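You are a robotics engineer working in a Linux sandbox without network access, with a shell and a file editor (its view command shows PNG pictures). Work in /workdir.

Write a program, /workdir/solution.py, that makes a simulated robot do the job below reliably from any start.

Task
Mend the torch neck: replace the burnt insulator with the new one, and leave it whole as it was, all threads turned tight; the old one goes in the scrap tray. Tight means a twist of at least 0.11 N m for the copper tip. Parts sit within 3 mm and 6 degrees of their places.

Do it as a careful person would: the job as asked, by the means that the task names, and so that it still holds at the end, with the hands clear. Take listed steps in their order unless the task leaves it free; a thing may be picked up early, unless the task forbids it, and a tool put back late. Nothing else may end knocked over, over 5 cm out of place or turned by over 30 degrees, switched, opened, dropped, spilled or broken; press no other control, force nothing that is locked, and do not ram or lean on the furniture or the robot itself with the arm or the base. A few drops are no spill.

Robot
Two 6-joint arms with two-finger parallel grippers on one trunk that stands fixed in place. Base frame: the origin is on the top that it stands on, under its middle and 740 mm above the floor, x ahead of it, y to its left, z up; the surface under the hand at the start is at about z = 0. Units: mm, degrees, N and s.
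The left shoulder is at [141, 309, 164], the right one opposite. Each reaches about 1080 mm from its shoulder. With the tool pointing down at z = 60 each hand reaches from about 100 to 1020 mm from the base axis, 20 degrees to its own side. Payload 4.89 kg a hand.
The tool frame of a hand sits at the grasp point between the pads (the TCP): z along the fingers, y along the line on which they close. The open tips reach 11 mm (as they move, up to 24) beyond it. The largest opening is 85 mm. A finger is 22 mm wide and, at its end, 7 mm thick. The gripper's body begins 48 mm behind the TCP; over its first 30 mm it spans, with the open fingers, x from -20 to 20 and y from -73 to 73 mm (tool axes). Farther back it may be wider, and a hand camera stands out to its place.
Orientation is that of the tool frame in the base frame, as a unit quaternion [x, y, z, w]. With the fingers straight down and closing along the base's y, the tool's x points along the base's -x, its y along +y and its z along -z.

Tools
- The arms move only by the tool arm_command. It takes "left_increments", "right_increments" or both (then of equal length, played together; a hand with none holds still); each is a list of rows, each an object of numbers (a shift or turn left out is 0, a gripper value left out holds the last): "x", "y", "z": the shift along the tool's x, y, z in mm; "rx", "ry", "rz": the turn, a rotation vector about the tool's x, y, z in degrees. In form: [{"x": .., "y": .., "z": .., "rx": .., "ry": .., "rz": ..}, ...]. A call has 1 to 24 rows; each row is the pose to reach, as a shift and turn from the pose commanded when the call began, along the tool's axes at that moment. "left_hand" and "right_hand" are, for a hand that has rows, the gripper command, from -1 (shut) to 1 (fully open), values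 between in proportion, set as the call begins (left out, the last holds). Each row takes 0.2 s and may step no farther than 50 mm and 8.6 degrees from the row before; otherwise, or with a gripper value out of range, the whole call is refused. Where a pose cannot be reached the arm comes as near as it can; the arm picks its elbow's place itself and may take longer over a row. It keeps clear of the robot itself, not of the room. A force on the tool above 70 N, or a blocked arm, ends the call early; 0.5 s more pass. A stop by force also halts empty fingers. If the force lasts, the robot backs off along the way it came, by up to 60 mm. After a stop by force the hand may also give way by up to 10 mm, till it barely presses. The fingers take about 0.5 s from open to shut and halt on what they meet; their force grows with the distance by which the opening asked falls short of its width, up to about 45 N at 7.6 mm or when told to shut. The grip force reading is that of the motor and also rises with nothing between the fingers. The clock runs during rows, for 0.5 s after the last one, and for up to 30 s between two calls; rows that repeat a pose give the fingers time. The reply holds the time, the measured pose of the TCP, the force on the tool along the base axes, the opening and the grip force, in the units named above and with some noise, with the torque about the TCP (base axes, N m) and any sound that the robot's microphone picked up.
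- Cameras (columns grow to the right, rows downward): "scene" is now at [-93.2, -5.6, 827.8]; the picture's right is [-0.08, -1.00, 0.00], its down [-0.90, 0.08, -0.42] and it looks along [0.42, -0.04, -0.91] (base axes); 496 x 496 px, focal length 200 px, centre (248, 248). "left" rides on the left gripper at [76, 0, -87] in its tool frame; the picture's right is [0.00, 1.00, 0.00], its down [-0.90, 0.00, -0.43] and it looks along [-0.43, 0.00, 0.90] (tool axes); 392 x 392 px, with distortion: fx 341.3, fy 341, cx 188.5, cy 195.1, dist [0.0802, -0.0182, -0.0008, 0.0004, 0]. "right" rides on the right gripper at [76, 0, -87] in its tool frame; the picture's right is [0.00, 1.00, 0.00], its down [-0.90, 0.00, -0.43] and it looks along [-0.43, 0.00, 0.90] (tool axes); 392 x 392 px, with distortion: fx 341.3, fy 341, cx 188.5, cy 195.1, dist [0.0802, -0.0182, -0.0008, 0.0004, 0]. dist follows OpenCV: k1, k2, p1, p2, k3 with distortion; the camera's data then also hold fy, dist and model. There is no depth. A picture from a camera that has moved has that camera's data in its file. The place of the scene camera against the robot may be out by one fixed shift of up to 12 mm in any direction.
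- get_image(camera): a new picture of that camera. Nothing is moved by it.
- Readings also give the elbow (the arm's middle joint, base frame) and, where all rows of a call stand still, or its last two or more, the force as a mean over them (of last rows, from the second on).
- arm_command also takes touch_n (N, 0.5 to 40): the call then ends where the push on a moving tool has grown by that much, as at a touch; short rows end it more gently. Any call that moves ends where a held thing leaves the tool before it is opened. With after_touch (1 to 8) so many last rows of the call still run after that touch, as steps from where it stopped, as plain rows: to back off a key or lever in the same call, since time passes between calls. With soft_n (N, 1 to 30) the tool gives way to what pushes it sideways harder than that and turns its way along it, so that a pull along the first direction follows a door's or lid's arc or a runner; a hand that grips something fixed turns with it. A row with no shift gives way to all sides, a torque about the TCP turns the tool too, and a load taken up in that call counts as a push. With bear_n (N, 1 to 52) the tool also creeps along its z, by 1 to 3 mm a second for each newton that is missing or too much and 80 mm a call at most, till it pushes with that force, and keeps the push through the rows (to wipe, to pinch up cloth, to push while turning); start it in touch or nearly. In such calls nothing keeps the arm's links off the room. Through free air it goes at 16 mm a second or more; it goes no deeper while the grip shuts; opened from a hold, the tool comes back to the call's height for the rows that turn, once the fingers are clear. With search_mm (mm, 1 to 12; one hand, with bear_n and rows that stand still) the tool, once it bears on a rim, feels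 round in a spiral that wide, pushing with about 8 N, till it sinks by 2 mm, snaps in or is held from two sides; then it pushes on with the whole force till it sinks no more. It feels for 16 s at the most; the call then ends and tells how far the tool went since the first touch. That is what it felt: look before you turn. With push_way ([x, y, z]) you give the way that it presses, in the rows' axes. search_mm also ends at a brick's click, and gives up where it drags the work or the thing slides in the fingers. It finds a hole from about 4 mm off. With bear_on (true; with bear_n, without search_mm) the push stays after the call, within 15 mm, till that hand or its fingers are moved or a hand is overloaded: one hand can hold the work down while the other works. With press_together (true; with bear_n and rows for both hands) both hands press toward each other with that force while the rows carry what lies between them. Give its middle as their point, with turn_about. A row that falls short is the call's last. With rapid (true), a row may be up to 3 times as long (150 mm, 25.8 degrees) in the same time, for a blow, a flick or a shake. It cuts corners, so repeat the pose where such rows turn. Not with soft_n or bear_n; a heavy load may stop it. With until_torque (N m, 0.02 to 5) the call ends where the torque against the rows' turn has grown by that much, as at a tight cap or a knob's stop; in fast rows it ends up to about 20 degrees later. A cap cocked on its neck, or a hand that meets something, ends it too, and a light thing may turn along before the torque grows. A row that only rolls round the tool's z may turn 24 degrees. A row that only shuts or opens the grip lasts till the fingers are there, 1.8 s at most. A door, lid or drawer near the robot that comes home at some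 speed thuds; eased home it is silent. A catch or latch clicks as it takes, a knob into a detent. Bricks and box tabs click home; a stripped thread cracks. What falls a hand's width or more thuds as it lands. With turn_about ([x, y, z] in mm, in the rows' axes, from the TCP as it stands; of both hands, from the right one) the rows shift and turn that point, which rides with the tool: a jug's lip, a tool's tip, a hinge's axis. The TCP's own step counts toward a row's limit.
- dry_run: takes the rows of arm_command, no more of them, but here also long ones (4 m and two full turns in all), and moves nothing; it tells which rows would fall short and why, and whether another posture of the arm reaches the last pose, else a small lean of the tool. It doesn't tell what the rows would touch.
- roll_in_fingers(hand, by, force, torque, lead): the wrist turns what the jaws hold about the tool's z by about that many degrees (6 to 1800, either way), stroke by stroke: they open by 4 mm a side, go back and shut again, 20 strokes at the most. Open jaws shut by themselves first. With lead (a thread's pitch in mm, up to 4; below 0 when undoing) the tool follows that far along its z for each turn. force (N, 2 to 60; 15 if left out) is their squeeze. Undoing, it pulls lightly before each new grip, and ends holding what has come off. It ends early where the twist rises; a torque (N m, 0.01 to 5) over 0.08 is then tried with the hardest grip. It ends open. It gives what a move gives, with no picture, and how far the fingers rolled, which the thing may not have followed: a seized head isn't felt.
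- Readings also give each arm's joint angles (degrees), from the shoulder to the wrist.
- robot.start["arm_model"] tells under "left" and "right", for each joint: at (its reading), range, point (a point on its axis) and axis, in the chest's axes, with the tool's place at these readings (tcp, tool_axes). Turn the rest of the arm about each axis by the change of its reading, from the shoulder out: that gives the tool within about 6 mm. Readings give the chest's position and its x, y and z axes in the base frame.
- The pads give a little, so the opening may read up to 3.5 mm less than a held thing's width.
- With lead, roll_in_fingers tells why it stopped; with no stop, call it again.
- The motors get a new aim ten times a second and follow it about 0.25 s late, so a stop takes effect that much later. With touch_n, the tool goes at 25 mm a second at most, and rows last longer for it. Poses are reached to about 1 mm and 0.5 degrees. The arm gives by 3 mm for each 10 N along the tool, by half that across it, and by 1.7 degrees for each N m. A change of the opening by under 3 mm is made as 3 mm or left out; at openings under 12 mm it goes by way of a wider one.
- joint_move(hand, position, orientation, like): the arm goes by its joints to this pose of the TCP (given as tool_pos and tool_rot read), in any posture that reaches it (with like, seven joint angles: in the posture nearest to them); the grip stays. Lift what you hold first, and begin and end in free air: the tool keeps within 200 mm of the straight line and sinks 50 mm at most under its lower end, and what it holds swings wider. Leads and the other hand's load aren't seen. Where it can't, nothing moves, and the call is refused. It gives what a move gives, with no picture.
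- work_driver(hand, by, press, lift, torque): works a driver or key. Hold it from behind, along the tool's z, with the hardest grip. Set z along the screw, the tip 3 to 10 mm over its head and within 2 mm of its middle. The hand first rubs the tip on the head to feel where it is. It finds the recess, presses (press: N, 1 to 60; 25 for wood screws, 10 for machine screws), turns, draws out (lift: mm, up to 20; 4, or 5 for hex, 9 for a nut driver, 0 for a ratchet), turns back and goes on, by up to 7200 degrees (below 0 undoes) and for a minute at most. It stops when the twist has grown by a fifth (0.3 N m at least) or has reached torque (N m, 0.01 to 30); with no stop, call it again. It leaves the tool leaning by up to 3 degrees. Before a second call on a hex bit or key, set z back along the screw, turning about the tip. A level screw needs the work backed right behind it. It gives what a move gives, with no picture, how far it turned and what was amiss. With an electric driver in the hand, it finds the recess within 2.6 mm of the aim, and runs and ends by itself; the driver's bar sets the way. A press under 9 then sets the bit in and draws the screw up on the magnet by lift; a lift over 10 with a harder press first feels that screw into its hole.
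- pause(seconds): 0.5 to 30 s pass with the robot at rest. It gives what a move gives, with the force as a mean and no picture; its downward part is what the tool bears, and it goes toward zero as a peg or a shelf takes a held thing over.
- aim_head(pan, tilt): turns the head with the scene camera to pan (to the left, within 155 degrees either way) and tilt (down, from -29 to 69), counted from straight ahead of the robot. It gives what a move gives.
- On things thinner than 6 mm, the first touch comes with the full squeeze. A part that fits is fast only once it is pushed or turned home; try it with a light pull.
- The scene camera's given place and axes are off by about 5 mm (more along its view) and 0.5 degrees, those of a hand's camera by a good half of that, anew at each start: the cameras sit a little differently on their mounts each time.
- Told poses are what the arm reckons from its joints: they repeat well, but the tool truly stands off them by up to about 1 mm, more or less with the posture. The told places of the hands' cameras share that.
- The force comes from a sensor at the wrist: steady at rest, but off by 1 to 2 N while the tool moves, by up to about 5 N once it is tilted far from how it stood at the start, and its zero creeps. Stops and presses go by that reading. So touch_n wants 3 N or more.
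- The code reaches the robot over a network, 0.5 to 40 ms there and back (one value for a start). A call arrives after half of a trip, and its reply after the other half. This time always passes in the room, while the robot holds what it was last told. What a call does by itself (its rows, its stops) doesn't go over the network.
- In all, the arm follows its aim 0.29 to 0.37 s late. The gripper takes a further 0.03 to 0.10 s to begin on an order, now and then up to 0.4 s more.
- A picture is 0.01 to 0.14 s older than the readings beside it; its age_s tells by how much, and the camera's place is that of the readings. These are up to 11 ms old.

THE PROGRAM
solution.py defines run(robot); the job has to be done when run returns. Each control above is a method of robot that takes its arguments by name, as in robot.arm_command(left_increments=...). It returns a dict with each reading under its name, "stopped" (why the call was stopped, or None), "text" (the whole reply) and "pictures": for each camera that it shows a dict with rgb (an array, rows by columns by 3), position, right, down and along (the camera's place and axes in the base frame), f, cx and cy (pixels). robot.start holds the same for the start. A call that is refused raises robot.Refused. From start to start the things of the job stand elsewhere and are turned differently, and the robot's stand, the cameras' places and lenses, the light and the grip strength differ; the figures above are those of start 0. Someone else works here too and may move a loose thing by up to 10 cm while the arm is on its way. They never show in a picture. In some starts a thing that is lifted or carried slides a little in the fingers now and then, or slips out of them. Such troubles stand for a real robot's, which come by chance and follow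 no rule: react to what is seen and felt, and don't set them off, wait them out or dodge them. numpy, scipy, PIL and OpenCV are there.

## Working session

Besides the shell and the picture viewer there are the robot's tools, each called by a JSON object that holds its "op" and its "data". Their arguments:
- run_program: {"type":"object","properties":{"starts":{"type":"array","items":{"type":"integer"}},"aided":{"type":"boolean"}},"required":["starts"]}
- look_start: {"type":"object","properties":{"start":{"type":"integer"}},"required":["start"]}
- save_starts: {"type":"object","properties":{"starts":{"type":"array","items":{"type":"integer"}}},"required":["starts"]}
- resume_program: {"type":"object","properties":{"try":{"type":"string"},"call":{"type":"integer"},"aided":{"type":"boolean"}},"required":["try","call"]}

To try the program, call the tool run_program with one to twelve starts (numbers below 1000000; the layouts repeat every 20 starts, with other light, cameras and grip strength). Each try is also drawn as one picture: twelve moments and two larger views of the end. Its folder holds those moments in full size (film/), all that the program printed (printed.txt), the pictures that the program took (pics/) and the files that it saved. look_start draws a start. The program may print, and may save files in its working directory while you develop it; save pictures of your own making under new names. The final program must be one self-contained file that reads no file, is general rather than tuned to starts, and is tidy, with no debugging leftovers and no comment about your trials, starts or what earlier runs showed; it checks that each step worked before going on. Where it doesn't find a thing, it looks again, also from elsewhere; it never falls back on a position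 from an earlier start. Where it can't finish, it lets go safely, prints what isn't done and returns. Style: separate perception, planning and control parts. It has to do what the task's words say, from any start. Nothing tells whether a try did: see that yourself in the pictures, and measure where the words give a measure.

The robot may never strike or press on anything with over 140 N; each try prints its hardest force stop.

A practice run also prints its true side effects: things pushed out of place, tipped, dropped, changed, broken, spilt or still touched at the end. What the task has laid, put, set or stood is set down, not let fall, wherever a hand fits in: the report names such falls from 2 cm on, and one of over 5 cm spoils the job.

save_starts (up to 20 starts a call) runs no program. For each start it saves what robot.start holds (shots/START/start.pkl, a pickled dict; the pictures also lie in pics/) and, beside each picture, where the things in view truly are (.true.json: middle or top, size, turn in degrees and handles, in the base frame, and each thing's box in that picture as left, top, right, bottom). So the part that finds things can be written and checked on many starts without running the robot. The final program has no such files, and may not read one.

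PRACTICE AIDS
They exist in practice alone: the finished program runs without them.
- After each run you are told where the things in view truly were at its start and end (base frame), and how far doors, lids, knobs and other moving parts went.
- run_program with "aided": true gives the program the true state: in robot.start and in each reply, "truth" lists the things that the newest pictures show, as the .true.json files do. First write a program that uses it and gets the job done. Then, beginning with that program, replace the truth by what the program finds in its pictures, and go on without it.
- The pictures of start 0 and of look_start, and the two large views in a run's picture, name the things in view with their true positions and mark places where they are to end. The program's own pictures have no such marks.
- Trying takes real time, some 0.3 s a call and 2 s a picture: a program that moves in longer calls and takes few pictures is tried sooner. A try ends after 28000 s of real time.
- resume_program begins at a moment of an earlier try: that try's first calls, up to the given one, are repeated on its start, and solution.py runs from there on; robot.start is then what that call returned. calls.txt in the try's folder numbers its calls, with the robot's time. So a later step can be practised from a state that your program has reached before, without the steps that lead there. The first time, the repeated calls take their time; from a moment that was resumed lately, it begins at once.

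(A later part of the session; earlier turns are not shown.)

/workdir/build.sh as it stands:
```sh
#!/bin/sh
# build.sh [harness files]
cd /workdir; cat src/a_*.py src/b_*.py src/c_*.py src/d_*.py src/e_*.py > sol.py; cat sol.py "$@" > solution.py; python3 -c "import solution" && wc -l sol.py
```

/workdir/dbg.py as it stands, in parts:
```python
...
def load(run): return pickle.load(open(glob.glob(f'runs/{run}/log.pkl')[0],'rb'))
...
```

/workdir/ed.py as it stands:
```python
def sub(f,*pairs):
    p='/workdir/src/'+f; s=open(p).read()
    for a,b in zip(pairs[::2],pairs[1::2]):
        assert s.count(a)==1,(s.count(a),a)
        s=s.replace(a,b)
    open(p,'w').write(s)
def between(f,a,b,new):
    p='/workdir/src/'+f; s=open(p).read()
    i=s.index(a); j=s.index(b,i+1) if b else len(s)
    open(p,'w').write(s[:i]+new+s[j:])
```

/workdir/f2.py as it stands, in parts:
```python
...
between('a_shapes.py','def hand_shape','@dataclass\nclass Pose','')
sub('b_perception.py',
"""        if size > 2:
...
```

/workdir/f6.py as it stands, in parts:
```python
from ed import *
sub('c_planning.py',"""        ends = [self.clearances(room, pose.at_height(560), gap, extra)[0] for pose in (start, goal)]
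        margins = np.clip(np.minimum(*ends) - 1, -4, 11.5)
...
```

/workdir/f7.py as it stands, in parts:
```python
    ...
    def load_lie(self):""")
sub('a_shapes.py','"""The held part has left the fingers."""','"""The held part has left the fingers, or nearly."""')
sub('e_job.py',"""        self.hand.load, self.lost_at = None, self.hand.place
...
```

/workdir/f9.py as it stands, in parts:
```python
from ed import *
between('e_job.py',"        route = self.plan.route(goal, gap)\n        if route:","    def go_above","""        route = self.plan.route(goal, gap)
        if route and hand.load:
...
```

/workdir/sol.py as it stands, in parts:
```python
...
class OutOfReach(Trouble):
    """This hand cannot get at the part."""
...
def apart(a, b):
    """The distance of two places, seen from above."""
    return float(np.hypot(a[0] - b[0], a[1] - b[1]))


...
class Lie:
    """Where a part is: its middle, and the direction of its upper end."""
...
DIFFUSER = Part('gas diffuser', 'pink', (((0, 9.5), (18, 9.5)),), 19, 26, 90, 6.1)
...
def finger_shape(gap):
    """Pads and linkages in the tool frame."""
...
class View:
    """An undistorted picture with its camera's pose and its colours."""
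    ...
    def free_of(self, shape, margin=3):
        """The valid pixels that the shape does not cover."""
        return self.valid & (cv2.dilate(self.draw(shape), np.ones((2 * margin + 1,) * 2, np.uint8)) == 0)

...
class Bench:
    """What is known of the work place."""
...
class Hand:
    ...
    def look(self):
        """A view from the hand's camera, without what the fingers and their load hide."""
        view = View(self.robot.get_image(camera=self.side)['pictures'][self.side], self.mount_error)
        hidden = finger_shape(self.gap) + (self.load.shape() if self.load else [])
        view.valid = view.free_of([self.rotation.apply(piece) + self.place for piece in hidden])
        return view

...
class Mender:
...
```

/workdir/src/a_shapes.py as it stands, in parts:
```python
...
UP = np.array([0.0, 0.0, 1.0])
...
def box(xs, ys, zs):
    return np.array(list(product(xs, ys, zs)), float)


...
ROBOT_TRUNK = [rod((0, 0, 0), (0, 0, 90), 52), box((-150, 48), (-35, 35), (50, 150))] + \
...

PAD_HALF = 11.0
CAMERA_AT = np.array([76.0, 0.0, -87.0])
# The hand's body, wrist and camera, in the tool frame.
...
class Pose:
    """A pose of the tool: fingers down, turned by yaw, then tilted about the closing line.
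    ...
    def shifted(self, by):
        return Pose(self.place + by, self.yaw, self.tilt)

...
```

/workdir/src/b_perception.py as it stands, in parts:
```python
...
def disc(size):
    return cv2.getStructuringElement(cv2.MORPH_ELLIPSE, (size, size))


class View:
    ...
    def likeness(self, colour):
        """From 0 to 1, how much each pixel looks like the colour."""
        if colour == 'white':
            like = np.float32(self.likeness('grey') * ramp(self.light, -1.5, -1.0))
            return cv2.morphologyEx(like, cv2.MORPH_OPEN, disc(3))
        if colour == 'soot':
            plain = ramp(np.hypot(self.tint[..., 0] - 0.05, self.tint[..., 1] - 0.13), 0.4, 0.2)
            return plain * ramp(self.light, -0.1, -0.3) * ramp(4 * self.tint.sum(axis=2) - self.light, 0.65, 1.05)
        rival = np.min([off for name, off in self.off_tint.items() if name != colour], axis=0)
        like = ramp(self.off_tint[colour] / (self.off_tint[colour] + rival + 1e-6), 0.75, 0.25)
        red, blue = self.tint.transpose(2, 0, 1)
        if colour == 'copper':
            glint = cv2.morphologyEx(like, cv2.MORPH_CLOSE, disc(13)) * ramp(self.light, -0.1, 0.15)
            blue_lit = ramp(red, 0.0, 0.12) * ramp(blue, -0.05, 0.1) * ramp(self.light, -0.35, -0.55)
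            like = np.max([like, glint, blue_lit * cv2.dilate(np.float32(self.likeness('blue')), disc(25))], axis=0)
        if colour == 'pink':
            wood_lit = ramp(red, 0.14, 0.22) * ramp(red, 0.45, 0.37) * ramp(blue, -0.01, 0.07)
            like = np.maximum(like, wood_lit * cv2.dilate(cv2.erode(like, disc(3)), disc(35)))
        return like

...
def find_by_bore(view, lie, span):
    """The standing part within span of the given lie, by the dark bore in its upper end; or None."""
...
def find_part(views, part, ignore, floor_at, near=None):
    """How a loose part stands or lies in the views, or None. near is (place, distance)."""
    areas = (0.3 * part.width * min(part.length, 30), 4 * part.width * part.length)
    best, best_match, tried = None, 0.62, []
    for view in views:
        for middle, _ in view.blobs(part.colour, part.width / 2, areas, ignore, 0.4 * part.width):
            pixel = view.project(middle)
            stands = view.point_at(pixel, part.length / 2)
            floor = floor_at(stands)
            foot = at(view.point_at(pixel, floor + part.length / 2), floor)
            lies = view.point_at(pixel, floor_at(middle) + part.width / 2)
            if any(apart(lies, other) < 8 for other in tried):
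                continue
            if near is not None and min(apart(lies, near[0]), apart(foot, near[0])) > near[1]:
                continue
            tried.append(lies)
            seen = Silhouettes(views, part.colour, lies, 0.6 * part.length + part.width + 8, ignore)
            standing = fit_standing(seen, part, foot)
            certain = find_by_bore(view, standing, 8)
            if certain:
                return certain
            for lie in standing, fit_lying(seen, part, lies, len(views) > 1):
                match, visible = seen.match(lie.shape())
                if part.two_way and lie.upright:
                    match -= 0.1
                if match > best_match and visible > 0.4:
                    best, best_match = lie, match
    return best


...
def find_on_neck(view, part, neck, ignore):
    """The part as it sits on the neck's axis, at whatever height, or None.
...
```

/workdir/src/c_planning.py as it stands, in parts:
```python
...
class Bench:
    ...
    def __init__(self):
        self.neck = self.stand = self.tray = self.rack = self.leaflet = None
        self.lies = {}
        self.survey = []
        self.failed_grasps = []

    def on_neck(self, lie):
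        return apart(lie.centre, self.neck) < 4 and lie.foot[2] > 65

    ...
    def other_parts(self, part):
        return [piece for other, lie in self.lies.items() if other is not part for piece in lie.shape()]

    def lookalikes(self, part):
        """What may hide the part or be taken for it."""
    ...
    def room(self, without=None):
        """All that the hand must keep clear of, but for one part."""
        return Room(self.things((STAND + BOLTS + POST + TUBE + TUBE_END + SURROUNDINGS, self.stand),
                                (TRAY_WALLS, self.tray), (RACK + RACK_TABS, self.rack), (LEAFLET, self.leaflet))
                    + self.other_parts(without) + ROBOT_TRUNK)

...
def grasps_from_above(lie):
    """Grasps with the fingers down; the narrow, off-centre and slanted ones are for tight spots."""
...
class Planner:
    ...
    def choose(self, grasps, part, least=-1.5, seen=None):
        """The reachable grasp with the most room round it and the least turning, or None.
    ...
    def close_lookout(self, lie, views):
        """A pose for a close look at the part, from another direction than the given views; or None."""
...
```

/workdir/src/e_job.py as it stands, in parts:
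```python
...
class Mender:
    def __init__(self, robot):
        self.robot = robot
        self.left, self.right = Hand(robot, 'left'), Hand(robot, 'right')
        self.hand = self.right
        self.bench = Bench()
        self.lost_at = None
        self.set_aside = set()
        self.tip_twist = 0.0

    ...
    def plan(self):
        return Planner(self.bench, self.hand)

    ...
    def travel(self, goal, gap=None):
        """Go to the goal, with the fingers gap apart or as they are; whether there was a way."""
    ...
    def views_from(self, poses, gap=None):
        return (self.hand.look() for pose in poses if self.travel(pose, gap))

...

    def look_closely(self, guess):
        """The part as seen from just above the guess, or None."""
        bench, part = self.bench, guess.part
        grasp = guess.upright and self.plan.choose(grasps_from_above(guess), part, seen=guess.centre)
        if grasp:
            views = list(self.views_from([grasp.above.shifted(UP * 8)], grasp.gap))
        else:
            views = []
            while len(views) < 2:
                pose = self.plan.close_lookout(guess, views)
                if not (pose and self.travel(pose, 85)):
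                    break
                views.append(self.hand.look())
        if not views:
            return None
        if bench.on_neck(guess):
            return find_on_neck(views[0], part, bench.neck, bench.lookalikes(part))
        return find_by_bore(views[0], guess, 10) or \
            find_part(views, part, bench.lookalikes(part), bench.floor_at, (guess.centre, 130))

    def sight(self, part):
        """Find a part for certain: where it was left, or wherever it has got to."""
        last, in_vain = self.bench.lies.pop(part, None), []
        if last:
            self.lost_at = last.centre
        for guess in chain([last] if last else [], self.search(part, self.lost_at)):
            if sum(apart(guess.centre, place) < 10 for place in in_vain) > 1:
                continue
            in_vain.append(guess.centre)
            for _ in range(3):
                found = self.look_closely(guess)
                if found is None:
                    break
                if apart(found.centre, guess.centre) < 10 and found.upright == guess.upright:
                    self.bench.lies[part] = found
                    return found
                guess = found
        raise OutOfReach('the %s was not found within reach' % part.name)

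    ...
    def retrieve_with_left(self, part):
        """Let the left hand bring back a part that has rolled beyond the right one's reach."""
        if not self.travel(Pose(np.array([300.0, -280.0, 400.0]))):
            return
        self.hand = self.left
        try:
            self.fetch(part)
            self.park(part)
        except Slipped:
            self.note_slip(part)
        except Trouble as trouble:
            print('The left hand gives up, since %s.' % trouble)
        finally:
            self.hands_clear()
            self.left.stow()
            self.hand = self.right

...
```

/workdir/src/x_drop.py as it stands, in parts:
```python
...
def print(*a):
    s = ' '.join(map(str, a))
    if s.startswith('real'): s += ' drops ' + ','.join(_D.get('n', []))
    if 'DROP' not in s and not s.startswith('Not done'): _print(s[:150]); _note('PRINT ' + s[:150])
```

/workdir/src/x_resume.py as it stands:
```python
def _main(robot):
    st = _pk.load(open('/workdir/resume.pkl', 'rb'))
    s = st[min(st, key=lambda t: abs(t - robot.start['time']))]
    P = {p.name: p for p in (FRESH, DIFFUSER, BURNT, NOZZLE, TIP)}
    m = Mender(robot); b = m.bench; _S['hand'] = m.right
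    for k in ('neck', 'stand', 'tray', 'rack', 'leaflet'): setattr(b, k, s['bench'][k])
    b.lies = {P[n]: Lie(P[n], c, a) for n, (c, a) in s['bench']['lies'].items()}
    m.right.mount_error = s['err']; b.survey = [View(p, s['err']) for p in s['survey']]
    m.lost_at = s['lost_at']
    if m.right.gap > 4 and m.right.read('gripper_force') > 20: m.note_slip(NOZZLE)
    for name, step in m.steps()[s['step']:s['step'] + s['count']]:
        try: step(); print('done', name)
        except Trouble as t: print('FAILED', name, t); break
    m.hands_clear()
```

View /workdir/my/a.png

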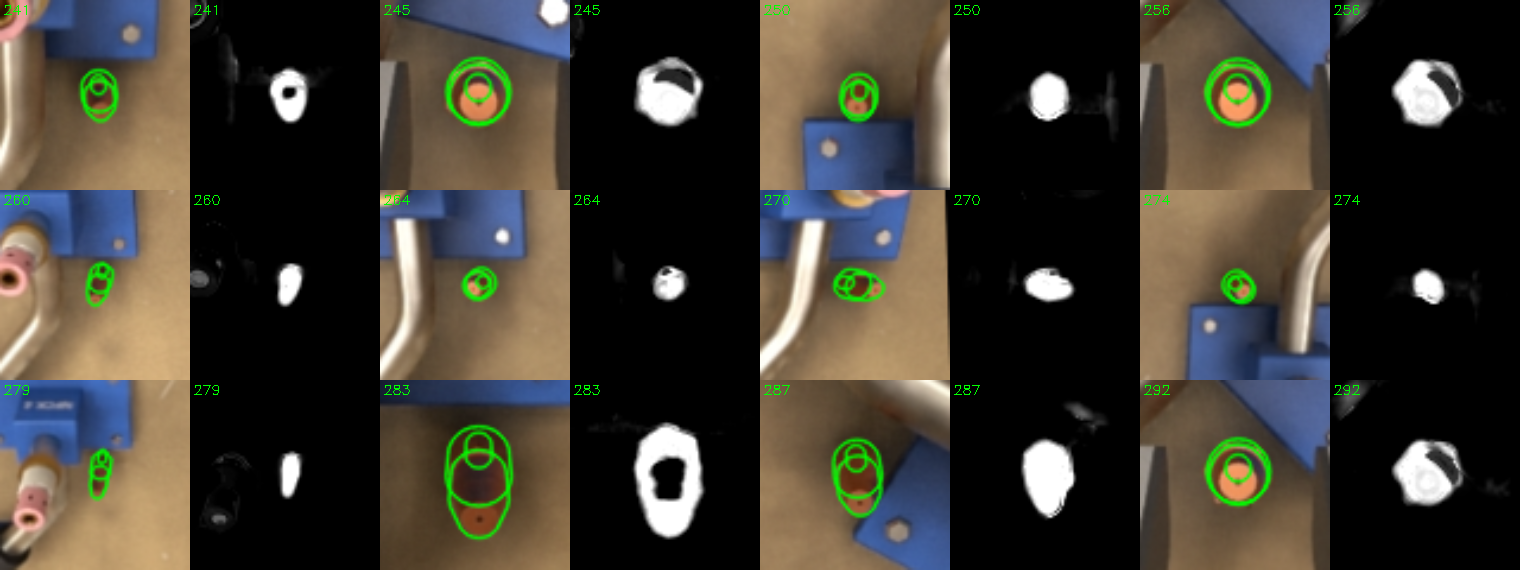

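```bash
cd /workdir; cat ed.py; cat > e9.py <<'E'
from ed import *
sub('b_perception.py',
"areas = (0.3 * part.width * min(part.length, 30), 4 * part.width * part.length)",
"areas = (0.3 * part.width * min(part.length, part.width), 4 * part.width * part.length)",
"""            like = np.max([like, glint, blue_lit * cv2.dilate(np.float32(self.likeness('blue')), disc(25))], axis=0)
""",
"""            blue_lit *= np.maximum(cv2.dilate(np.float32(self.likeness('blue')), disc(25)),
                                   cv2.morphologyEx(like, cv2.MORPH_CLOSE, disc(25)))
            like = np.max([like, glint, blue_lit], axis=0)
""")
sub('a_shapes.py',
"""
PAD_HALF = 11.0""",
"""# Where the right hand waits while the left one works, and the space that its arm then takes.
RIGHT_WAITS = np.array([350.0, -420.0, 400.0])
RIGHT_SIDE = [box((-400, 900), (-900, -150), (0, 1000))]

PAD_HALF = 11.0""")
sub('c_planning.py',
"""        self.failed_grasps = []
""","""        self.failed_grasps = []
        self.reserved = []
""",
"+ self.other_parts(without) + ROBOT_TRUNK)", "+ self.other_parts(without) + ROBOT_TRUNK + self.reserved)")
between('e_job.py',"    def look_closely(self, guess):","    def sight(self, part):",'''    def look_closely(self, guess):
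        """The part as seen from just above the guess, or else from two sides; or None."""
        grasp = guess.upright and self.plan.choose(grasps_from_above(guess), guess.part, seen=guess.centre)
        above = list(self.views_from([grasp.above.shifted(UP * 8)], grasp.gap)) if grasp else []
        return self.read_close(above, guess) or self.read_close(self.side_views(guess), guess)

    def side_views(self, lie):
        views = []
        while len(views) < 2:
            pose = self.plan.close_lookout(lie, views)
            if not (pose and self.travel(pose, 85)):
                break
            views.append(self.hand.look())
        return views

    def read_close(self, views, guess):
        bench, part = self.bench, guess.part
        if not views:
            return None
        if bench.on_neck(guess):
            return find_on_neck(views[0], part, bench.neck, bench.lookalikes(part))
        return find_by_bore(views[0], guess, 10) or \\
            find_part(views, part, bench.lookalikes(part), bench.floor_at, (guess.centre, 130))

''')
sub('e_job.py',
"""        if not self.travel(Pose(np.array([300.0, -280.0, 400.0]))):
            return
        self.hand = self.left
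""","""        if not self.travel(Pose(RIGHT_WAITS)):
            return
        self.hand, self.bench.reserved = self.left, RIGHT_SIDE
""",
"""            self.hand = self.right

    def fetch""","""            self.hand, self.bench.reserved = self.right, []

    def fetch""")
E
python3 e9.py; grep -n "def sight" -B3 -A3 src/e_job.py; ./build.sh; python3 t14.py
```

```text
def sub(f,*pairs):
    p='/workdir/src/'+f; s=open(p).read()
    for a,b in zip(pairs[::2],pairs[1::2]):
        assert s.count(a)==1,(s.count(a),a)
        s=s.replace(a,b)
    open(p,'w').write(s)
def between(f,a,b,new):
    p='/workdir/src/'+f; s=open(p).read()
    i=s.index(a); j=s.index(b,i+1) if b else len(s)
    open(p,'w').write(s[:i]+new+s[j:])
162-        return find_by_bore(views[0], guess, 10) or \
163-            find_part(views, part, bench.lookalikes(part), bench.floor_at, (guess.centre, 130))
164-
165:    def sight(self, part):
166-        """Find a part for certain: where it was left, or wherever it has got to."""
167-        last, in_vain = self.bench.lies.pop(part, None), []
168-        if last:
1700 sol.py
[-0.86 -1.09  0.07 -0.04 -0.09 -0.05] [154.8  145.65   0.  ]
241 [(array([209., 178.,   8.]), 237)] [205.98 177.47  20.  ] [0.96 1.  ] (array([205.99, 177.31,  20.  ]), array([0., 0., 1.])) 0.0
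245 [(array([208., 178.,   8.]), 130)] [205.73 176.87  20.  ] [0.86 1.  ] (array([205.7 , 176.84,  20.  ]), array([0., 0., 1.])) 0.0
250 [(array([205., 177.,   8.]), 205)] [206.34 176.5   20.  ] [0.95 1.  ] (array([206.42, 176.56,  20.  ]), array([0., 0., 1.])) 0.0
256 [(array([207., 178.,   8.]), 158)] [206.17 176.58  20.  ] [0.87 1.  ] (array([206.22, 176.52,  20.  ]), array([0., 0., 1.])) 0.0
260 [(array([214., 178.,   8.]), 295)] [204.89 178.41  20.  ] [0.91 1.  ] (array([204.75, 178.51,  20.  ]), array([0., 0., 1.])) 0.0
264 [(array([209., 178.,   8.]), 153)] [206.1  178.33  20.  ] [0.87 1.  ] (array([206.13, 178.3 ,  20.  ]), array([0., 0., 1.])) 0.0
270 [(array([208., 184.,   8.]), 273)] [205.94 177.04  20.  ] [0.87 1.  ] (array([205.96, 177.22,  20.  ]), array([0., 0., 1.])) 0.0
274 [(array([204., 173.,   8.]), 196)] [206.67 175.86  20.  ] [0.92 1.  ] (array([206.68, 176.02,  20.  ]), array([0., 0., 1.])) 0.0
279 [(array([219., 179.,   8.]), 399)] [202.41 178.99  20.  ] [0.84 1.  ] (array([216.79, 176.76,   7.  ]), array([ 0.99, -0.15,  0.  ])) 0.0
283 [(array([214., 178.,   8.]), 314)] [207.13 177.1   20.  ] [0.93 1.  ] (array([206.94, 177.04,  20.  ]), array([0., 0., 1.])) 0.0
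287 [(array([204., 180.,   8.]), 272)] [206.78 176.5   20.  ] [0.92 1.  ] (array([206.88, 176.54,  20.  ]), array([0., 0., 1.])) 0.0
292 [(array([206., 178.,   8.]), 154)] [205.94 176.43  20.  ] [0.86 1.  ] (array([206.07, 176.49,  20.  ]), array([0., 0., 1.])) 0.0
```

View /workdir/my/a.png

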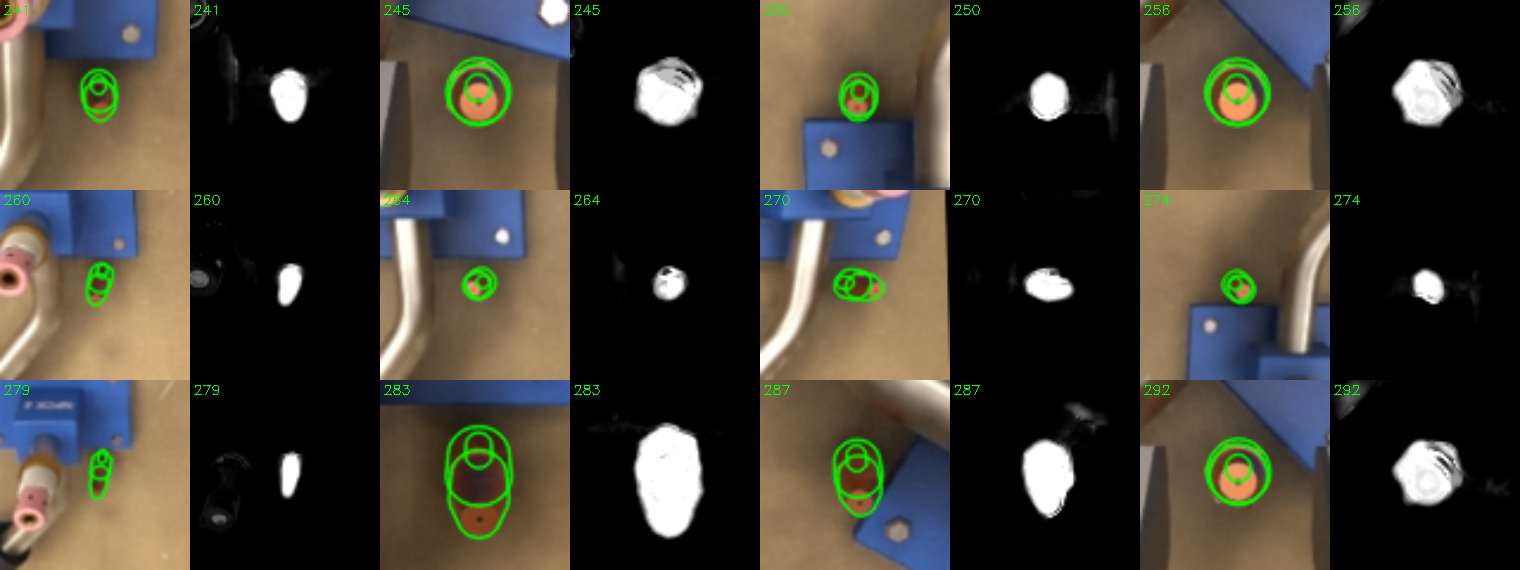

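```bash
cd /workdir; nproc; cat > t15.py <<'E'
"""old against new finder on logged views"""
import sys,glob,pickle,collections,numpy as np
from multiprocessing import Pool
import cv2; cv2.setNumThreads(1)
import sol, sol_v3
from scipy.spatial.transform import Rotation
def one(f):
    l=pickle.load(open(f,'rb')); out=[]
    for i,e in list(enumerate(l))[8::5]:
        if not e.get('bench') or e['bench']['tray'] is None or 'pos' not in e: continue
        for name in ('TIP','NOZZLE'):
            res=[]
            for M in (sol_v3,sol):
                P={p.name:p for p in (M.FRESH,M.DIFFUSER,M.BURNT,M.NOZZLE,M.TIP)}; part=getattr(M,name)
                b=M.Bench(); d=e['bench']
                for k in ('neck','stand','tray','rack','leaflet'): setattr(b,k,d[k])
                b.lies={P[n]:M.Lie(P[n],c,a) for n,(c,a) in d['lies'].items()}
                t=e['truth'].get(part.name)
                other=[p for p in (M.TIP,M.NOZZLE) if p is not part][0]
                if t and t['centre'][2]>45 or other not in b.lies: break
                v=M.View(e['pic'],e['err']); R=Rotation.from_quat(e['rot']); v.valid=v.free_of([R.apply(p)+e['pos'] for p in M.finger_shape(e['gap'])])
                r=M.find_part([v],part,b.lookalikes(part),b.floor_at)
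                res.append('none' if r is None else 'right' if t and M.apart(r.centre,t['centre'])<4 else 'rough' if t and M.apart(r.centre,t['centre'])<25 else 'false')
            else: out.append((f.split('/')[1],i,name,bool(t),*res))
    return out
if __name__=='__main__':
    rows=sum(Pool(4).map(one,sorted(glob.glob('runs/0[45]*/log.pkl'))[-50:]),[])
    for k,n in sorted(collections.Counter(r[2:] for r in rows).items()): print(k,n)
    print([r for r in rows if r[4]!=r[5] and r[5] in('false','none')])
E
time timeout 570 python3 t15.py
```

```text
2
('NOZZLE', False, 'false', 'false') 1
('NOZZLE', False, 'none', 'none') 1
('NOZZLE', True, 'false', 'false') 1
('NOZZLE', True, 'none', 'none') 169
('NOZZLE', True, 'none', 'rough') 1
('NOZZLE', True, 'right', 'right') 53
('NOZZLE', True, 'right', 'rough') 1
('NOZZLE', True, 'rough', 'right') 1
('NOZZLE', True, 'rough', 'rough') 32
('TIP', False, 'false', 'false') 5
('TIP', False, 'false', 'none') 1
('TIP', False, 'none', 'false') 1
('TIP', False, 'none', 'none') 89
('TIP', True, 'false', 'false') 1
('TIP', True, 'false', 'none') 2
('TIP', True, 'none', 'none') 86
('TIP', True, 'none', 'right') 1
('TIP', True, 'none', 'rough') 3
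('TIP', True, 'right', 'right') 72
('TIP', True, 'rough', 'rough') 27
[('042_start10', 73, 'TIP', True, 'false', 'none'), ('042_start10', 98, 'TIP', True, 'false', 'none'), ('050_start13', 58, 'TIP', False, 'none', 'false'), ('050_start31', 53, 'TIP', False, 'false', 'none')]
real	1m25.483s
user	2m33.679s
sys	0m3.303s
```

```bash
cd /workdir; cat > src/x_left.py <<'E'
_L = dict(n=0, blind=False)
_fetch = Mender.fetch
def _ft(self, part):
    lie = self.bench.lies.get(part)
    if self.hand is self.right and part is DIFFUSER and not (lie and self.bench.on_neck(lie)) and _L['n'] < 2:
        _L['n'] += 1; raise OutOfReach('FORCED')
    _L['blind'] = self.hand is self.left and _L['n'] == 1
    try: return _fetch(self, part)
    finally: _L['blind'] = False
Mender.fetch = _ft
_fp, _fb = find_part, find_by_bore
def find_part(*a): return None if _L['blind'] else _fp(*a)
def find_by_bore(*a): return None if _L['blind'] else _fb(*a)
E
./build.sh src/z_trace.py src/x_left.py
```

```text
1700 sol.py
```

{"op": "run_program", "data": {"starts": [3020,3,7,14], "aided": true}}

```text
start 3020: the program ran to its end; ended at 695 s after 529 calls; force stops 0; side effects: none; picture: runs/056_start3020/film.png
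truly, at the start (base frame, mm): new insulator middle [251.0, 43.0, 8.0], turned -107.0 degrees; copper nozzle middle [155.0, 145.0, 109.0], turned -90.0 degrees; neck scrap top [172.0, -90.0, 4.0], turned 168.0 degrees; leaflet middle [506.0, 315.0, 133.0], turned -92.0 degrees
truly, at the end (base frame, mm): gas diffuser middle [155.0, 145.0, 99.0], turned -76.0 degrees; copper nozzle middle [155.0, 145.0, 109.0], turned -120.0 degrees; burnt insulator middle [172.0, -88.0, 12.0], turned -166.0 degrees; neck scrap top [172.0, -90.0, 4.0], turned 168.0 degrees; ball valve lever middle [376.0, -298.0, 48.0], turned to 0.0 degrees (shut 90.0, open 0.0); scrap tray middle [172.0, -90.0, 14.0], turned 168.0 degrees; ball valve middle [370.0, -285.0, 22.0], turned -65.0 degrees
truly, parts that move: ball valve lever turns from 90 (shut) to 0 (open) degrees: 0 at the start, 0 to 0 on the way, 0 at the end
Trying again, since FORCED.
The left hand gives up, since the gas diffuser was not found within reach.
Trying again, since FORCED.
The neck is mended, its tip tight at 0.16 N m; the burnt insulator is in the tray.
real 746 sim 695

start 3: the program ran to its end; ended at 738 s after 555 calls; force stops 0; side effects: none; picture: runs/056_start3/film.png
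truly, at the start (base frame, mm): copper nozzle middle [305.0, 95.0, 109.0], turned -90.0 degrees; neck scrap top [343.0, -68.0, 4.0], turned -74.0 degrees; leaflet middle [526.0, 382.0, 133.0], turned -71.0 degrees; scrap tray middle [343.0, -68.0, 14.0], turned -74.0 degrees
truly, at the end (base frame, mm): gas diffuser middle [305.0, 95.0, 99.0], turned -91.0 degrees; copper nozzle middle [305.0, 95.0, 109.0], turned -90.0 degrees; burnt insulator middle [342.0, -68.0, 12.0], turned -90.0 degrees; neck scrap top [343.0, -68.0, 4.0], turned -74.0 degrees; scrap tray middle [343.0, -68.0, 14.0], turned -74.0 degrees; ball valve middle [520.0, -335.0, 22.0], turned -65.0 degrees
truly, parts that move: ball valve lever turns from 90 (shut) to 0 (open) degrees: 0 at the start, 0 to 0 on the way, 0 at the end
Trying again, since FORCED.
The left hand gives up, since the gas diffuser was not found within reach.
Trying again, since FORCED.
The neck is mended, its tip tight at 0.17 N m; the burnt insulator is in the tray.
real 776 sim 738

start 7: the program ran to its end; ended at 696 s after 542 calls; force stops 0; side effects: none; picture: runs/056_start7/film.png
truly, at the start (base frame, mm): new insulator middle [168.0, -80.0, 8.0], turned -65.0 degrees; copper nozzle middle [255.0, 95.0, 109.0], turned -90.0 degrees; neck scrap top [435.0, -106.0, 4.0], turned -60.0 degrees; leaflet middle [505.0, 338.0, 133.0], turned -71.0 degrees; scrap tray middle [435.0, -106.0, 14.0], turned -60.0 degrees; ball valve lever middle [476.0, -349.0, 48.0], turned to 0.0 degrees (shut 90.0, open 0.0); ball valve middle [470.0, -335.0, 22.0], turned -65.0 degrees
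truly, at the end (base frame, mm): gas diffuser middle [255.0, 95.0, 99.0], turned -91.0 degrees; copper tip middle [255.0, 95.0, 121.0], turned -31.0 degrees; copper nozzle middle [255.0, 95.0, 109.0], turned -90.0 degrees; burnt insulator middle [437.0, -108.0, 12.0], turned -90.0 degrees; neck scrap top [435.0, -106.0, 4.0], turned -60.0 degrees; scrap tray middle [435.0, -106.0, 14.0], turned -60.0 degrees; ball valve lever middle [476.0, -349.0, 48.0], turned to 0.0 degrees (shut 90.0, open 0.0); ball valve middle [470.0, -335.0, 22.0], turned -65.0 degrees
truly, parts that move: ball valve lever turns from 90 (shut) to 0 (open) degrees: 0 at the start, 0 to 0 on the way, 0 at the end
Trying again, since FORCED.
The left hand gives up, since the gas diffuser was not found within reach.
Trying again, since FORCED.
The neck is mended, its tip tight at 0.20 N m; the burnt insulator is in the tray.
real 738 sim 696

start 14: the program ran to its end; ended at 689 s after 473 calls; force stops 0; side effects: none; picture: runs/056_start14/film.png
truly, at the start (base frame, mm): copper nozzle middle [305.0, 145.0, 109.0], turned -90.0 degrees; neck scrap top [398.0, 20.0, 4.0], turned -17.0 degrees; leaflet middle [545.0, 378.0, 133.0], turned -92.0 degrees; scrap tray middle [398.0, 20.0, 14.0], turned -17.0 degrees; ball valve lever middle [526.0, -298.0, 48.0], turned to 0.0 degrees (shut 90.0, open 0.0)
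truly, at the end (base frame, mm): gas diffuser middle [305.0, 145.0, 99.0], turned -61.0 degrees; copper tip middle [305.0, 145.0, 121.0], turned -159.0 degrees; copper nozzle middle [305.0, 145.0, 109.0], turned -90.0 degrees; burnt insulator middle [397.0, 20.0, 12.0], turned -104.0 degrees; neck scrap top [398.0, 20.0, 4.0], turned -17.0 degrees; scrap tray middle [398.0, 20.0, 14.0], turned -17.0 degrees; ball valve lever middle [526.0, -298.0, 48.0], turned to 0.0 degrees (shut 90.0, open 0.0); ball valve middle [520.0, -285.0, 22.0], turned -65.0 degrees
truly, parts that move: ball valve lever turns from 90 (shut) to 0 (open) degrees: 0 at the start, 0 to 0 on the way, 0 at the end
Trying again, since FORCED.
The left hand gives up, since the gas diffuser was not found within reach.
Trying again, since FORCED.
The neck is mended, its tip tight at 0.20 N m; the burnt insulator is in the tray.
real 690 sim 689
```

```bash
cd /workdir; python3 - <<'E'
import pickle,numpy as np
l=pickle.load(open('runs/056_start3020/log.pkl','rb'))
e=[e for e in l if e.get('bench') and 'copper tip' in e['bench']['lies'] and e['bench']['lies'].get('gas diffuser',([0,0,0],))[0][2]>90 and e['time']>300][-1]
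b=dict(e['bench']); b['lies']={k:v for k,v in b['lies'].items() if k!='copper tip'}; b['lies']['copper nozzle']=(np.array([150.,40,35]),np.array([0,0,1.]))
print(b, l[5]['err'])
pickle.dump({266.9:dict(bench=b,err=l[5]['err'],survey=[x['pic'] for x in l[5:8]],lost_at=np.array([207.,177,100]),step=7,count=3)},open('resume.pkl','wb'))
E
./build.sh src/z_trace.py src/x_resume.py
```

```text
{'neck': array([154.87014029, 145.59386768]), 'stand': array([154.87014029, 145.59386768,   0.        ]), 'tray': array([171.3773117 , -87.47669324, 168.01964138]), 'rack': array([249.56165616, 335.63381149,  90.00175709]), 'leaflet': array([508.53388058, 318.55665227, 268.27177326]), 'lies': {'burnt insulator': (array([171.62059825, -87.7793976 ,  12.        ]), array([0., 0., 1.])), 'new insulator': (array([154.87014029, 145.59386768,  82.        ]), array([0., 0., 1.])), 'gas diffuser': (array([154.87014029, 145.59386768,  99.        ]), array([0., 0., 1.])), 'copper nozzle': (array([150.,  40.,  35.]), array([0., 0., 1.]))}} [-0.70345464 -1.29410931  0.58798164  0.06321786 -0.02722517 -0.03917912]
1700 sol.py
```

{"op": "resume_program", "data": {"try": "054_start3020", "call": 206}}

```text
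start 3020: the program ran to its end; ended at 439 s after 110 calls; force stops 0; side effects: none; picture: runs/057_start3020/film.png
truly, at the start (base frame, mm): new insulator middle [251.0, 43.0, 8.0], turned -107.0 degrees; copper nozzle middle [155.0, 145.0, 109.0], turned -90.0 degrees; neck scrap top [172.0, -90.0, 4.0], turned 168.0 degrees; leaflet middle [506.0, 315.0, 133.0], turned -92.0 degrees
truly, at the end (base frame, mm): copper nozzle middle [155.0, 145.0, 109.0], turned -120.0 degrees; burnt insulator middle [171.0, -88.0, 12.0], turned -167.0 degrees; neck scrap top [172.0, -90.0, 4.0], turned 168.0 degrees; ball valve lever middle [376.0, -298.0, 48.0], turned to 0.0 degrees (shut 90.0, open 0.0); scrap tray middle [172.0, -90.0, 14.0], turned 168.0 degrees; ball valve middle [370.0, -285.0, 22.0], turned -65.0 degrees
truly, parts that move: ball valve lever turns from 90 (shut) to 0 (open) degrees: 0 at the start, 0 to 0 on the way, 0 at the end
done screwing the tip in tight
done pushing the nozzle on
done checking the scrap tray
real 183 sim 439
```

```bash
cd /workdir; cp sol.py sol_v4.py; ./build.sh src/z_trace.py src/x_drop.py
```

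```text
1700 sol.py
```

{"op": "run_program", "data": {"starts": [40,41,42,43,44,45,46,47,48,49], "aided": true}}

```text
start 40: the program ran to its end; ended at 622 s after 440 calls; force stops 0; side effects: none; picture: runs/058_start40/film.png
truly, at the start (base frame, mm): copper nozzle middle [155.0, 145.0, 109.0], turned -90.0 degrees; neck scrap top [172.0, -90.0, 4.0], turned 168.0 degrees; leaflet middle [507.0, 315.0, 133.0], turned -92.0 degrees; scrap tray middle [172.0, -90.0, 14.0], turned 168.0 degrees
truly, at the end (base frame, mm): copper nozzle middle [155.0, 145.0, 109.0], turned 74.0 degrees; neck scrap top [172.0, -90.0, 4.0], turned 168.0 degrees; ball valve lever middle [376.0, -299.0, 48.0], turned to 0.0 degrees (shut 90.0, open 0.0); scrap tray middle [172.0, -90.0, 14.0], turned 168.0 degrees; ball valve middle [370.0, -285.0, 22.0], turned -65.0 degrees
truly, parts that move: ball valve lever turns from 90 (shut) to 0 (open) degrees: 0 at the start, 0 to 0 on the way, 0 at the end
The neck is mended, its tip tight at 0.17 N m; the burnt insulator is in the tray.
real 736 sim 622 drops diffuser,burnt,new,nozzle

start 41: the program ran to its end; ended at 687 s after 499 calls; force stops 0; side effects: none; picture: runs/058_start41/film.png
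truly, at the start (base frame, mm): copper nozzle middle [205.0, 45.0, 109.0], turned -90.0 degrees; neck scrap top [237.0, -215.0, 4.0], turned 91.0 degrees; leaflet middle [510.0, 147.0, 133.0], turned -99.0 degrees; ball valve lever middle [426.0, -398.0, 48.0], turned to 0.0 degrees (shut 90.0, open 0.0); ball valve middle [420.0, -385.0, 22.0], turned -65.0 degrees; scrap tray middle [237.0, -215.0, 14.0], turned 91.0 degrees
truly, at the end (base frame, mm): copper nozzle middle [205.0, 45.0, 109.0], turned 75.0 degrees; burnt insulator middle [237.0, -216.0, 12.0], turned -90.0 degrees; neck scrap top [237.0, -215.0, 4.0], turned 91.0 degrees; scrap tray middle [237.0, -215.0, 14.0], turned 91.0 degrees; leaflet middle [510.0, 147.0, 133.0], turned -99.0 degrees; ball valve lever middle [426.0, -398.0, 48.0], turned to 0.0 degrees (shut 90.0, open 0.0); ball valve middle [420.0, -385.0, 22.0], turned -65.0 degrees
truly, parts that move: ball valve lever turns from 90 (shut) to 0 (open) degrees: 0 at the start, 0 to 0 on the way, 0 at the end
Trying again, since the copper nozzle slipped.
Trying again, since the gas diffuser slipped.
The neck is mended, its tip tight at 0.20 N m; the burnt insulator is in the tray.
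real 773 sim 688 drops diffuser,new,tip,nozzle

start 42: the program ran to its end; ended at 648 s after 472 calls; force stops 0; side effects: none; picture: runs/058_start42/film.png
truly, at the start (base frame, mm): copper nozzle middle [255.0, 95.0, 109.0], turned -90.0 degrees; neck scrap top [190.0, -78.0, 4.0], turned 9.0 degrees; leaflet middle [509.0, 390.0, 133.0], turned -99.0 degrees
truly, at the end (base frame, mm): copper nozzle middle [255.0, 95.0, 109.0], turned 175.0 degrees; burnt insulator middle [188.0, -81.0, 12.0], turned -90.0 degrees; neck scrap top [190.0, -78.0, 4.0], turned 9.0 degrees; scrap tray middle [190.0, -78.0, 14.0], turned 9.0 degrees; ball valve lever middle [476.0, -349.0, 48.0], turned to 0.0 degrees (shut 90.0, open 0.0); ball valve middle [470.0, -335.0, 22.0], turned -65.0 degrees
truly, parts that move: ball valve lever turns from 90 (shut) to 0 (open) degrees: 0 at the start, 0 to 0 on the way, 0 at the end
Trying again, since the copper nozzle slipped.
Trying again, since the copper nozzle slipped.
Trying again, since the copper nozzle slipped.
The neck is mended, its tip tight at 0.19 N m; the burnt insulator is in the tray.
real 776 sim 648 drops diffuser,diffuser,tip,nozzle

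start 43: the program ran to its end; ended at 1142 s after 893 calls; force stops 0; side effects: none; picture: runs/058_start43/film.png
truly, at the start (base frame, mm): copper nozzle middle [305.0, 95.0, 109.0], turned -90.0 degrees; neck scrap top [343.0, -69.0, 4.0], turned -74.0 degrees; leaflet middle [527.0, 382.0, 133.0], turned -71.0 degrees; scrap tray middle [343.0, -69.0, 14.0], turned -74.0 degrees; ball valve lever middle [526.0, -349.0, 48.0], turned to 0.0 degrees (shut 90.0, open 0.0); ball valve middle [520.0, -335.0, 22.0], turned -65.0 degrees
truly, at the end (base frame, mm): new insulator middle [305.0, 95.0, 82.0], turned 75.0 degrees; copper nozzle middle [305.0, 95.0, 109.0], turned 68.0 degrees; burnt insulator middle [342.0, -70.0, 12.0], turned -15.0 degrees; neck scrap top [343.0, -69.0, 4.0], turned -74.0 degrees; scrap tray middle [343.0, -69.0, 14.0], turned -74.0 degrees; ball valve lever middle [526.0, -349.0, 48.0], turned to 0.0 degrees (shut 90.0, open 0.0); ball valve middle [520.0, -335.0, 22.0], turned -65.0 degrees
truly, parts that move: ball valve lever turns from 90 (shut) to 0 (open) degrees: 0 at the start, 0 to 0 on the way, 0 at the end
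Trying again, since the new insulator was not found within reach.
Trying again, since the new insulator was not found within reach.
The neck is mended, its tip tight at 0.19 N m; the burnt insulator is in the tray.
real 1196 sim 1142 drops nozzle,burnt,new,nozzle

start 44: the program ran to its end; ended at 2194 s after 1521 calls; force stops 0; side effects: neck nozzle on the floor; picture: runs/058_start44/film.png
truly, at the start (base frame, mm): copper nozzle middle [305.0, 45.0, 109.0], turned -90.0 degrees; neck scrap top [401.0, -109.0, 4.0], turned -100.0 degrees; leaflet middle [551.0, 282.0, 133.0], turned -72.0 degrees; ball valve lever middle [526.0, -399.0, 48.0], turned to 0.0 degrees (shut 90.0, open 0.0); ball valve middle [520.0, -385.0, 22.0], turned -65.0 degrees; scrap tray middle [401.0, -109.0, 14.0], turned -100.0 degrees
truly, at the end (base frame, mm): copper nozzle middle [-312.0, 213.0, -726.0], turned -90.0 degrees; burnt insulator middle [401.0, -109.0, 12.0], turned -28.0 degrees; neck scrap top [402.0, -109.0, 4.0], turned -100.0 degrees; scrap tray middle [402.0, -109.0, 14.0], turned -100.0 degrees
truly, parts that move: ball valve lever turns from 90 (shut) to 0 (open) degrees: 0 at the start, 0 to 0 on the way, 0 at the end
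Trying again, since the burnt insulator was not found within reach.
Trying again, since the copper nozzle was not found within reach.
The left hand gives up, since the copper nozzle was not found within reach.
Trying again, since the copper nozzle was not found within reach.
The left hand gives up, since the copper nozzle was not found within reach.
Stopped at pushing the nozzle on: the copper nozzle was not found within reach.
real 2304 sim 2194 drops nozzle,burnt,nozzle

start 45: the program ran to its end; ended at 2144 s after 1415 calls; force stops 0; side effects: none; picture: runs/058_start45/film.png
truly, at the start (base frame, mm): new insulator middle [230.0, 75.0, 8.0], turned -44.0 degrees; copper nozzle middle [305.0, 145.0, 109.0], turned -90.0 degrees; neck scrap top [360.0, -103.0, 4.0], turned -103.0 degrees; leaflet middle [569.0, 406.0, 133.0], turned -106.0 degrees; ball valve lever middle [526.0, -299.0, 48.0], turned to 0.0 degrees (shut 90.0, open 0.0); scrap tray middle [360.0, -103.0, 14.0], turned -103.0 degrees; ball valve middle [520.0, -285.0, 22.0], turned -65.0 degrees
truly, at the end (base frame, mm): new insulator middle [230.0, 75.0, 8.0], turned -44.0 degrees; copper nozzle middle [299.0, 40.0, 35.0], turned -90.0 degrees; neck scrap top [360.0, -103.0, 4.0], turned -103.0 degrees; scrap tray middle [360.0, -103.0, 14.0], turned -103.0 degrees; ball valve lever middle [526.0, -299.0, 48.0], turned to 0.0 degrees (shut 90.0, open 0.0); ball valve middle [520.0, -285.0, 22.0], turned -65.0 degrees
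truly, parts that move: ball valve lever turns from 90 (shut) to 0 (open) degrees: 0 at the start, 0 to 0 on the way, 0 at the end
Trying again, since the copper tip was not found within reach.
The left hand gives up, since the copper tip was not found within reach.
Trying again, since the copper tip was not found within reach.
The left hand gives up, since the copper tip was not found within reach.
Stopped at unscrewing the tip: the copper tip was not found within reach.
real 2151 sim 2144 drops tip

start 46: the program ran to its end; ended at 558 s after 390 calls; force stops 0; side effects: none; picture: runs/058_start46/film.png
truly, at the start (base frame, mm): new insulator middle [207.0, -16.0, 8.0], turned -5.0 degrees; copper nozzle middle [305.0, 95.0, 109.0], turned -90.0 degrees; neck scrap top [381.0, -56.0, 4.0], turned 37.0 degrees; leaflet middle [528.0, 324.0, 133.0], turned -82.0 degrees; scrap tray middle [381.0, -56.0, 14.0], turned 37.0 degrees; ball valve lever middle [526.0, -349.0, 48.0], turned to 0.0 degrees (shut 90.0, open 0.0); ball valve middle [520.0, -335.0, 22.0], turned -65.0 degrees
truly, at the end (base frame, mm): copper nozzle middle [305.0, 95.0, 109.0], turned -179.0 degrees; burnt insulator middle [381.0, -56.0, 12.0], turned -162.0 degrees; neck scrap top [381.0, -56.0, 4.0], turned 37.0 degrees; scrap tray middle [381.0, -56.0, 14.0], turned 37.0 degrees; ball valve lever middle [526.0, -349.0, 48.0], turned to 0.0 degrees (shut 90.0, open 0.0); ball valve middle [520.0, -335.0, 22.0], turned -65.0 degrees
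truly, parts that move: ball valve lever turns from 90 (shut) to 0 (open) degrees: 0 at the start, 0 to 0 on the way, 0 at the end
The neck is mended, its tip tight at 0.20 N m; the burnt insulator is in the tray.
real 650 sim 558 drops diffuser,burnt,nozzle

start 47: the program ran to its end; ended at 793 s after 578 calls; force stops 1, the hardest at 70 N; side effects: none; picture: runs/058_start47/film.png
truly, at the start (base frame, mm): new insulator middle [168.0, -80.0, 8.0], turned -65.0 degrees; copper nozzle middle [255.0, 95.0, 109.0], turned -90.0 degrees; neck scrap top [435.0, -106.0, 4.0], turned -60.0 degrees; leaflet middle [505.0, 338.0, 133.0], turned -71.0 degrees; ball valve lever middle [476.0, -349.0, 48.0], turned to 0.0 degrees (shut 90.0, open 0.0); scrap tray middle [435.0, -106.0, 14.0], turned -60.0 degrees; ball valve middle [470.0, -335.0, 22.0], turned -65.0 degrees
truly, at the end (base frame, mm): copper nozzle middle [254.0, -20.0, 35.0], turned -90.0 degrees; burnt insulator middle [437.0, -108.0, 12.0], turned -90.0 degrees; neck scrap top [435.0, -106.0, 4.0], turned -60.0 degrees; leaflet middle [505.0, 338.0, 133.0], turned -71.0 degrees; ball valve lever middle [476.0, -349.0, 48.0], turned to 0.0 degrees (shut 90.0, open 0.0); scrap tray middle [435.0, -106.0, 14.0], turned -60.0 degrees; ball valve middle [470.0, -335.0, 22.0], turned -65.0 degrees
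truly, parts that move: ball valve lever turns from 90 (shut) to 0 (open) degrees: 0 at the start, 0 to 0 on the way, 0 at the end
Trying again, since the new insulator was not found within reach.
The left hand gives up, since the left arm was held up: it fell short.
Trying again, since the left arm was held up: it fell short.
Stopped at fitting the new insulator: the left arm was held up: stopped in row 22 (left hand): the force on the tool passed its limit at 70 N (the rea
real 882 sim 793 drops diffuser,new

start 48: the program ran to its end; ended at 480 s after 328 calls; force stops 0; side effects: none; picture: runs/058_start48/film.png
truly, at the start (base frame, mm): new insulator middle [323.0, 7.0, 8.0], turned -48.0 degrees; copper nozzle middle [305.0, 95.0, 109.0], turned -90.0 degrees; neck scrap top [417.0, -130.0, 4.0], turned -100.0 degrees; leaflet middle [605.0, 318.0, 133.0], turned -74.0 degrees; scrap tray middle [417.0, -130.0, 14.0], turned -100.0 degrees; ball valve lever middle [526.0, -349.0, 48.0], turned to 0.0 degrees (shut 90.0, open 0.0); ball valve middle [520.0, -335.0, 22.0], turned -65.0 degrees
truly, at the end (base frame, mm): copper nozzle middle [305.0, 95.0, 109.0], turned -90.0 degrees; burnt insulator middle [415.0, -132.0, 12.0], turned -90.0 degrees; neck scrap top [417.0, -130.0, 4.0], turned -100.0 degrees; scrap tray middle [417.0, -130.0, 14.0], turned -100.0 degrees; ball valve lever middle [526.0, -349.0, 48.0], turned to 0.0 degrees (shut 90.0, open 0.0); ball valve middle [520.0, -335.0, 22.0], turned -65.0 degrees
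truly, parts that move: ball valve lever turns from 90 (shut) to 0 (open) degrees: 0 at the start, 0 to 0 on the way, 0 at the end
The neck is mended, its tip tight at 0.20 N m; the burnt insulator is in the tray.
real 567 sim 480 drops new,nozzle

start 49: the program ran to its end; ended at 502 s after 357 calls; force stops 0; side effects: none; picture: runs/058_start49/film.png
truly, at the start (base frame, mm): copper nozzle middle [255.0, 95.0, 109.0], turned -90.0 degrees; neck scrap top [266.0, -88.0, 4.0], turned -124.0 degrees; leaflet middle [583.0, 230.0, 133.0], turned -84.0 degrees; ball valve middle [470.0, -335.0, 22.0], turned -65.0 degrees
truly, at the end (base frame, mm): copper nozzle middle [255.0, 95.0, 109.0], turned -88.0 degrees; burnt insulator middle [266.0, -88.0, 12.0], turned -91.0 degrees; neck scrap top [266.0, -88.0, 4.0], turned -124.0 degrees; scrap tray middle [266.0, -88.0, 14.0], turned -124.0 degrees; ball valve middle [470.0, -335.0, 22.0], turned -65.0 degrees
The neck is mended, its tip tight at 0.18 N m; the burnt insulator is in the tray.
real 596 sim 502 drops nozzle,new,nozzle
```

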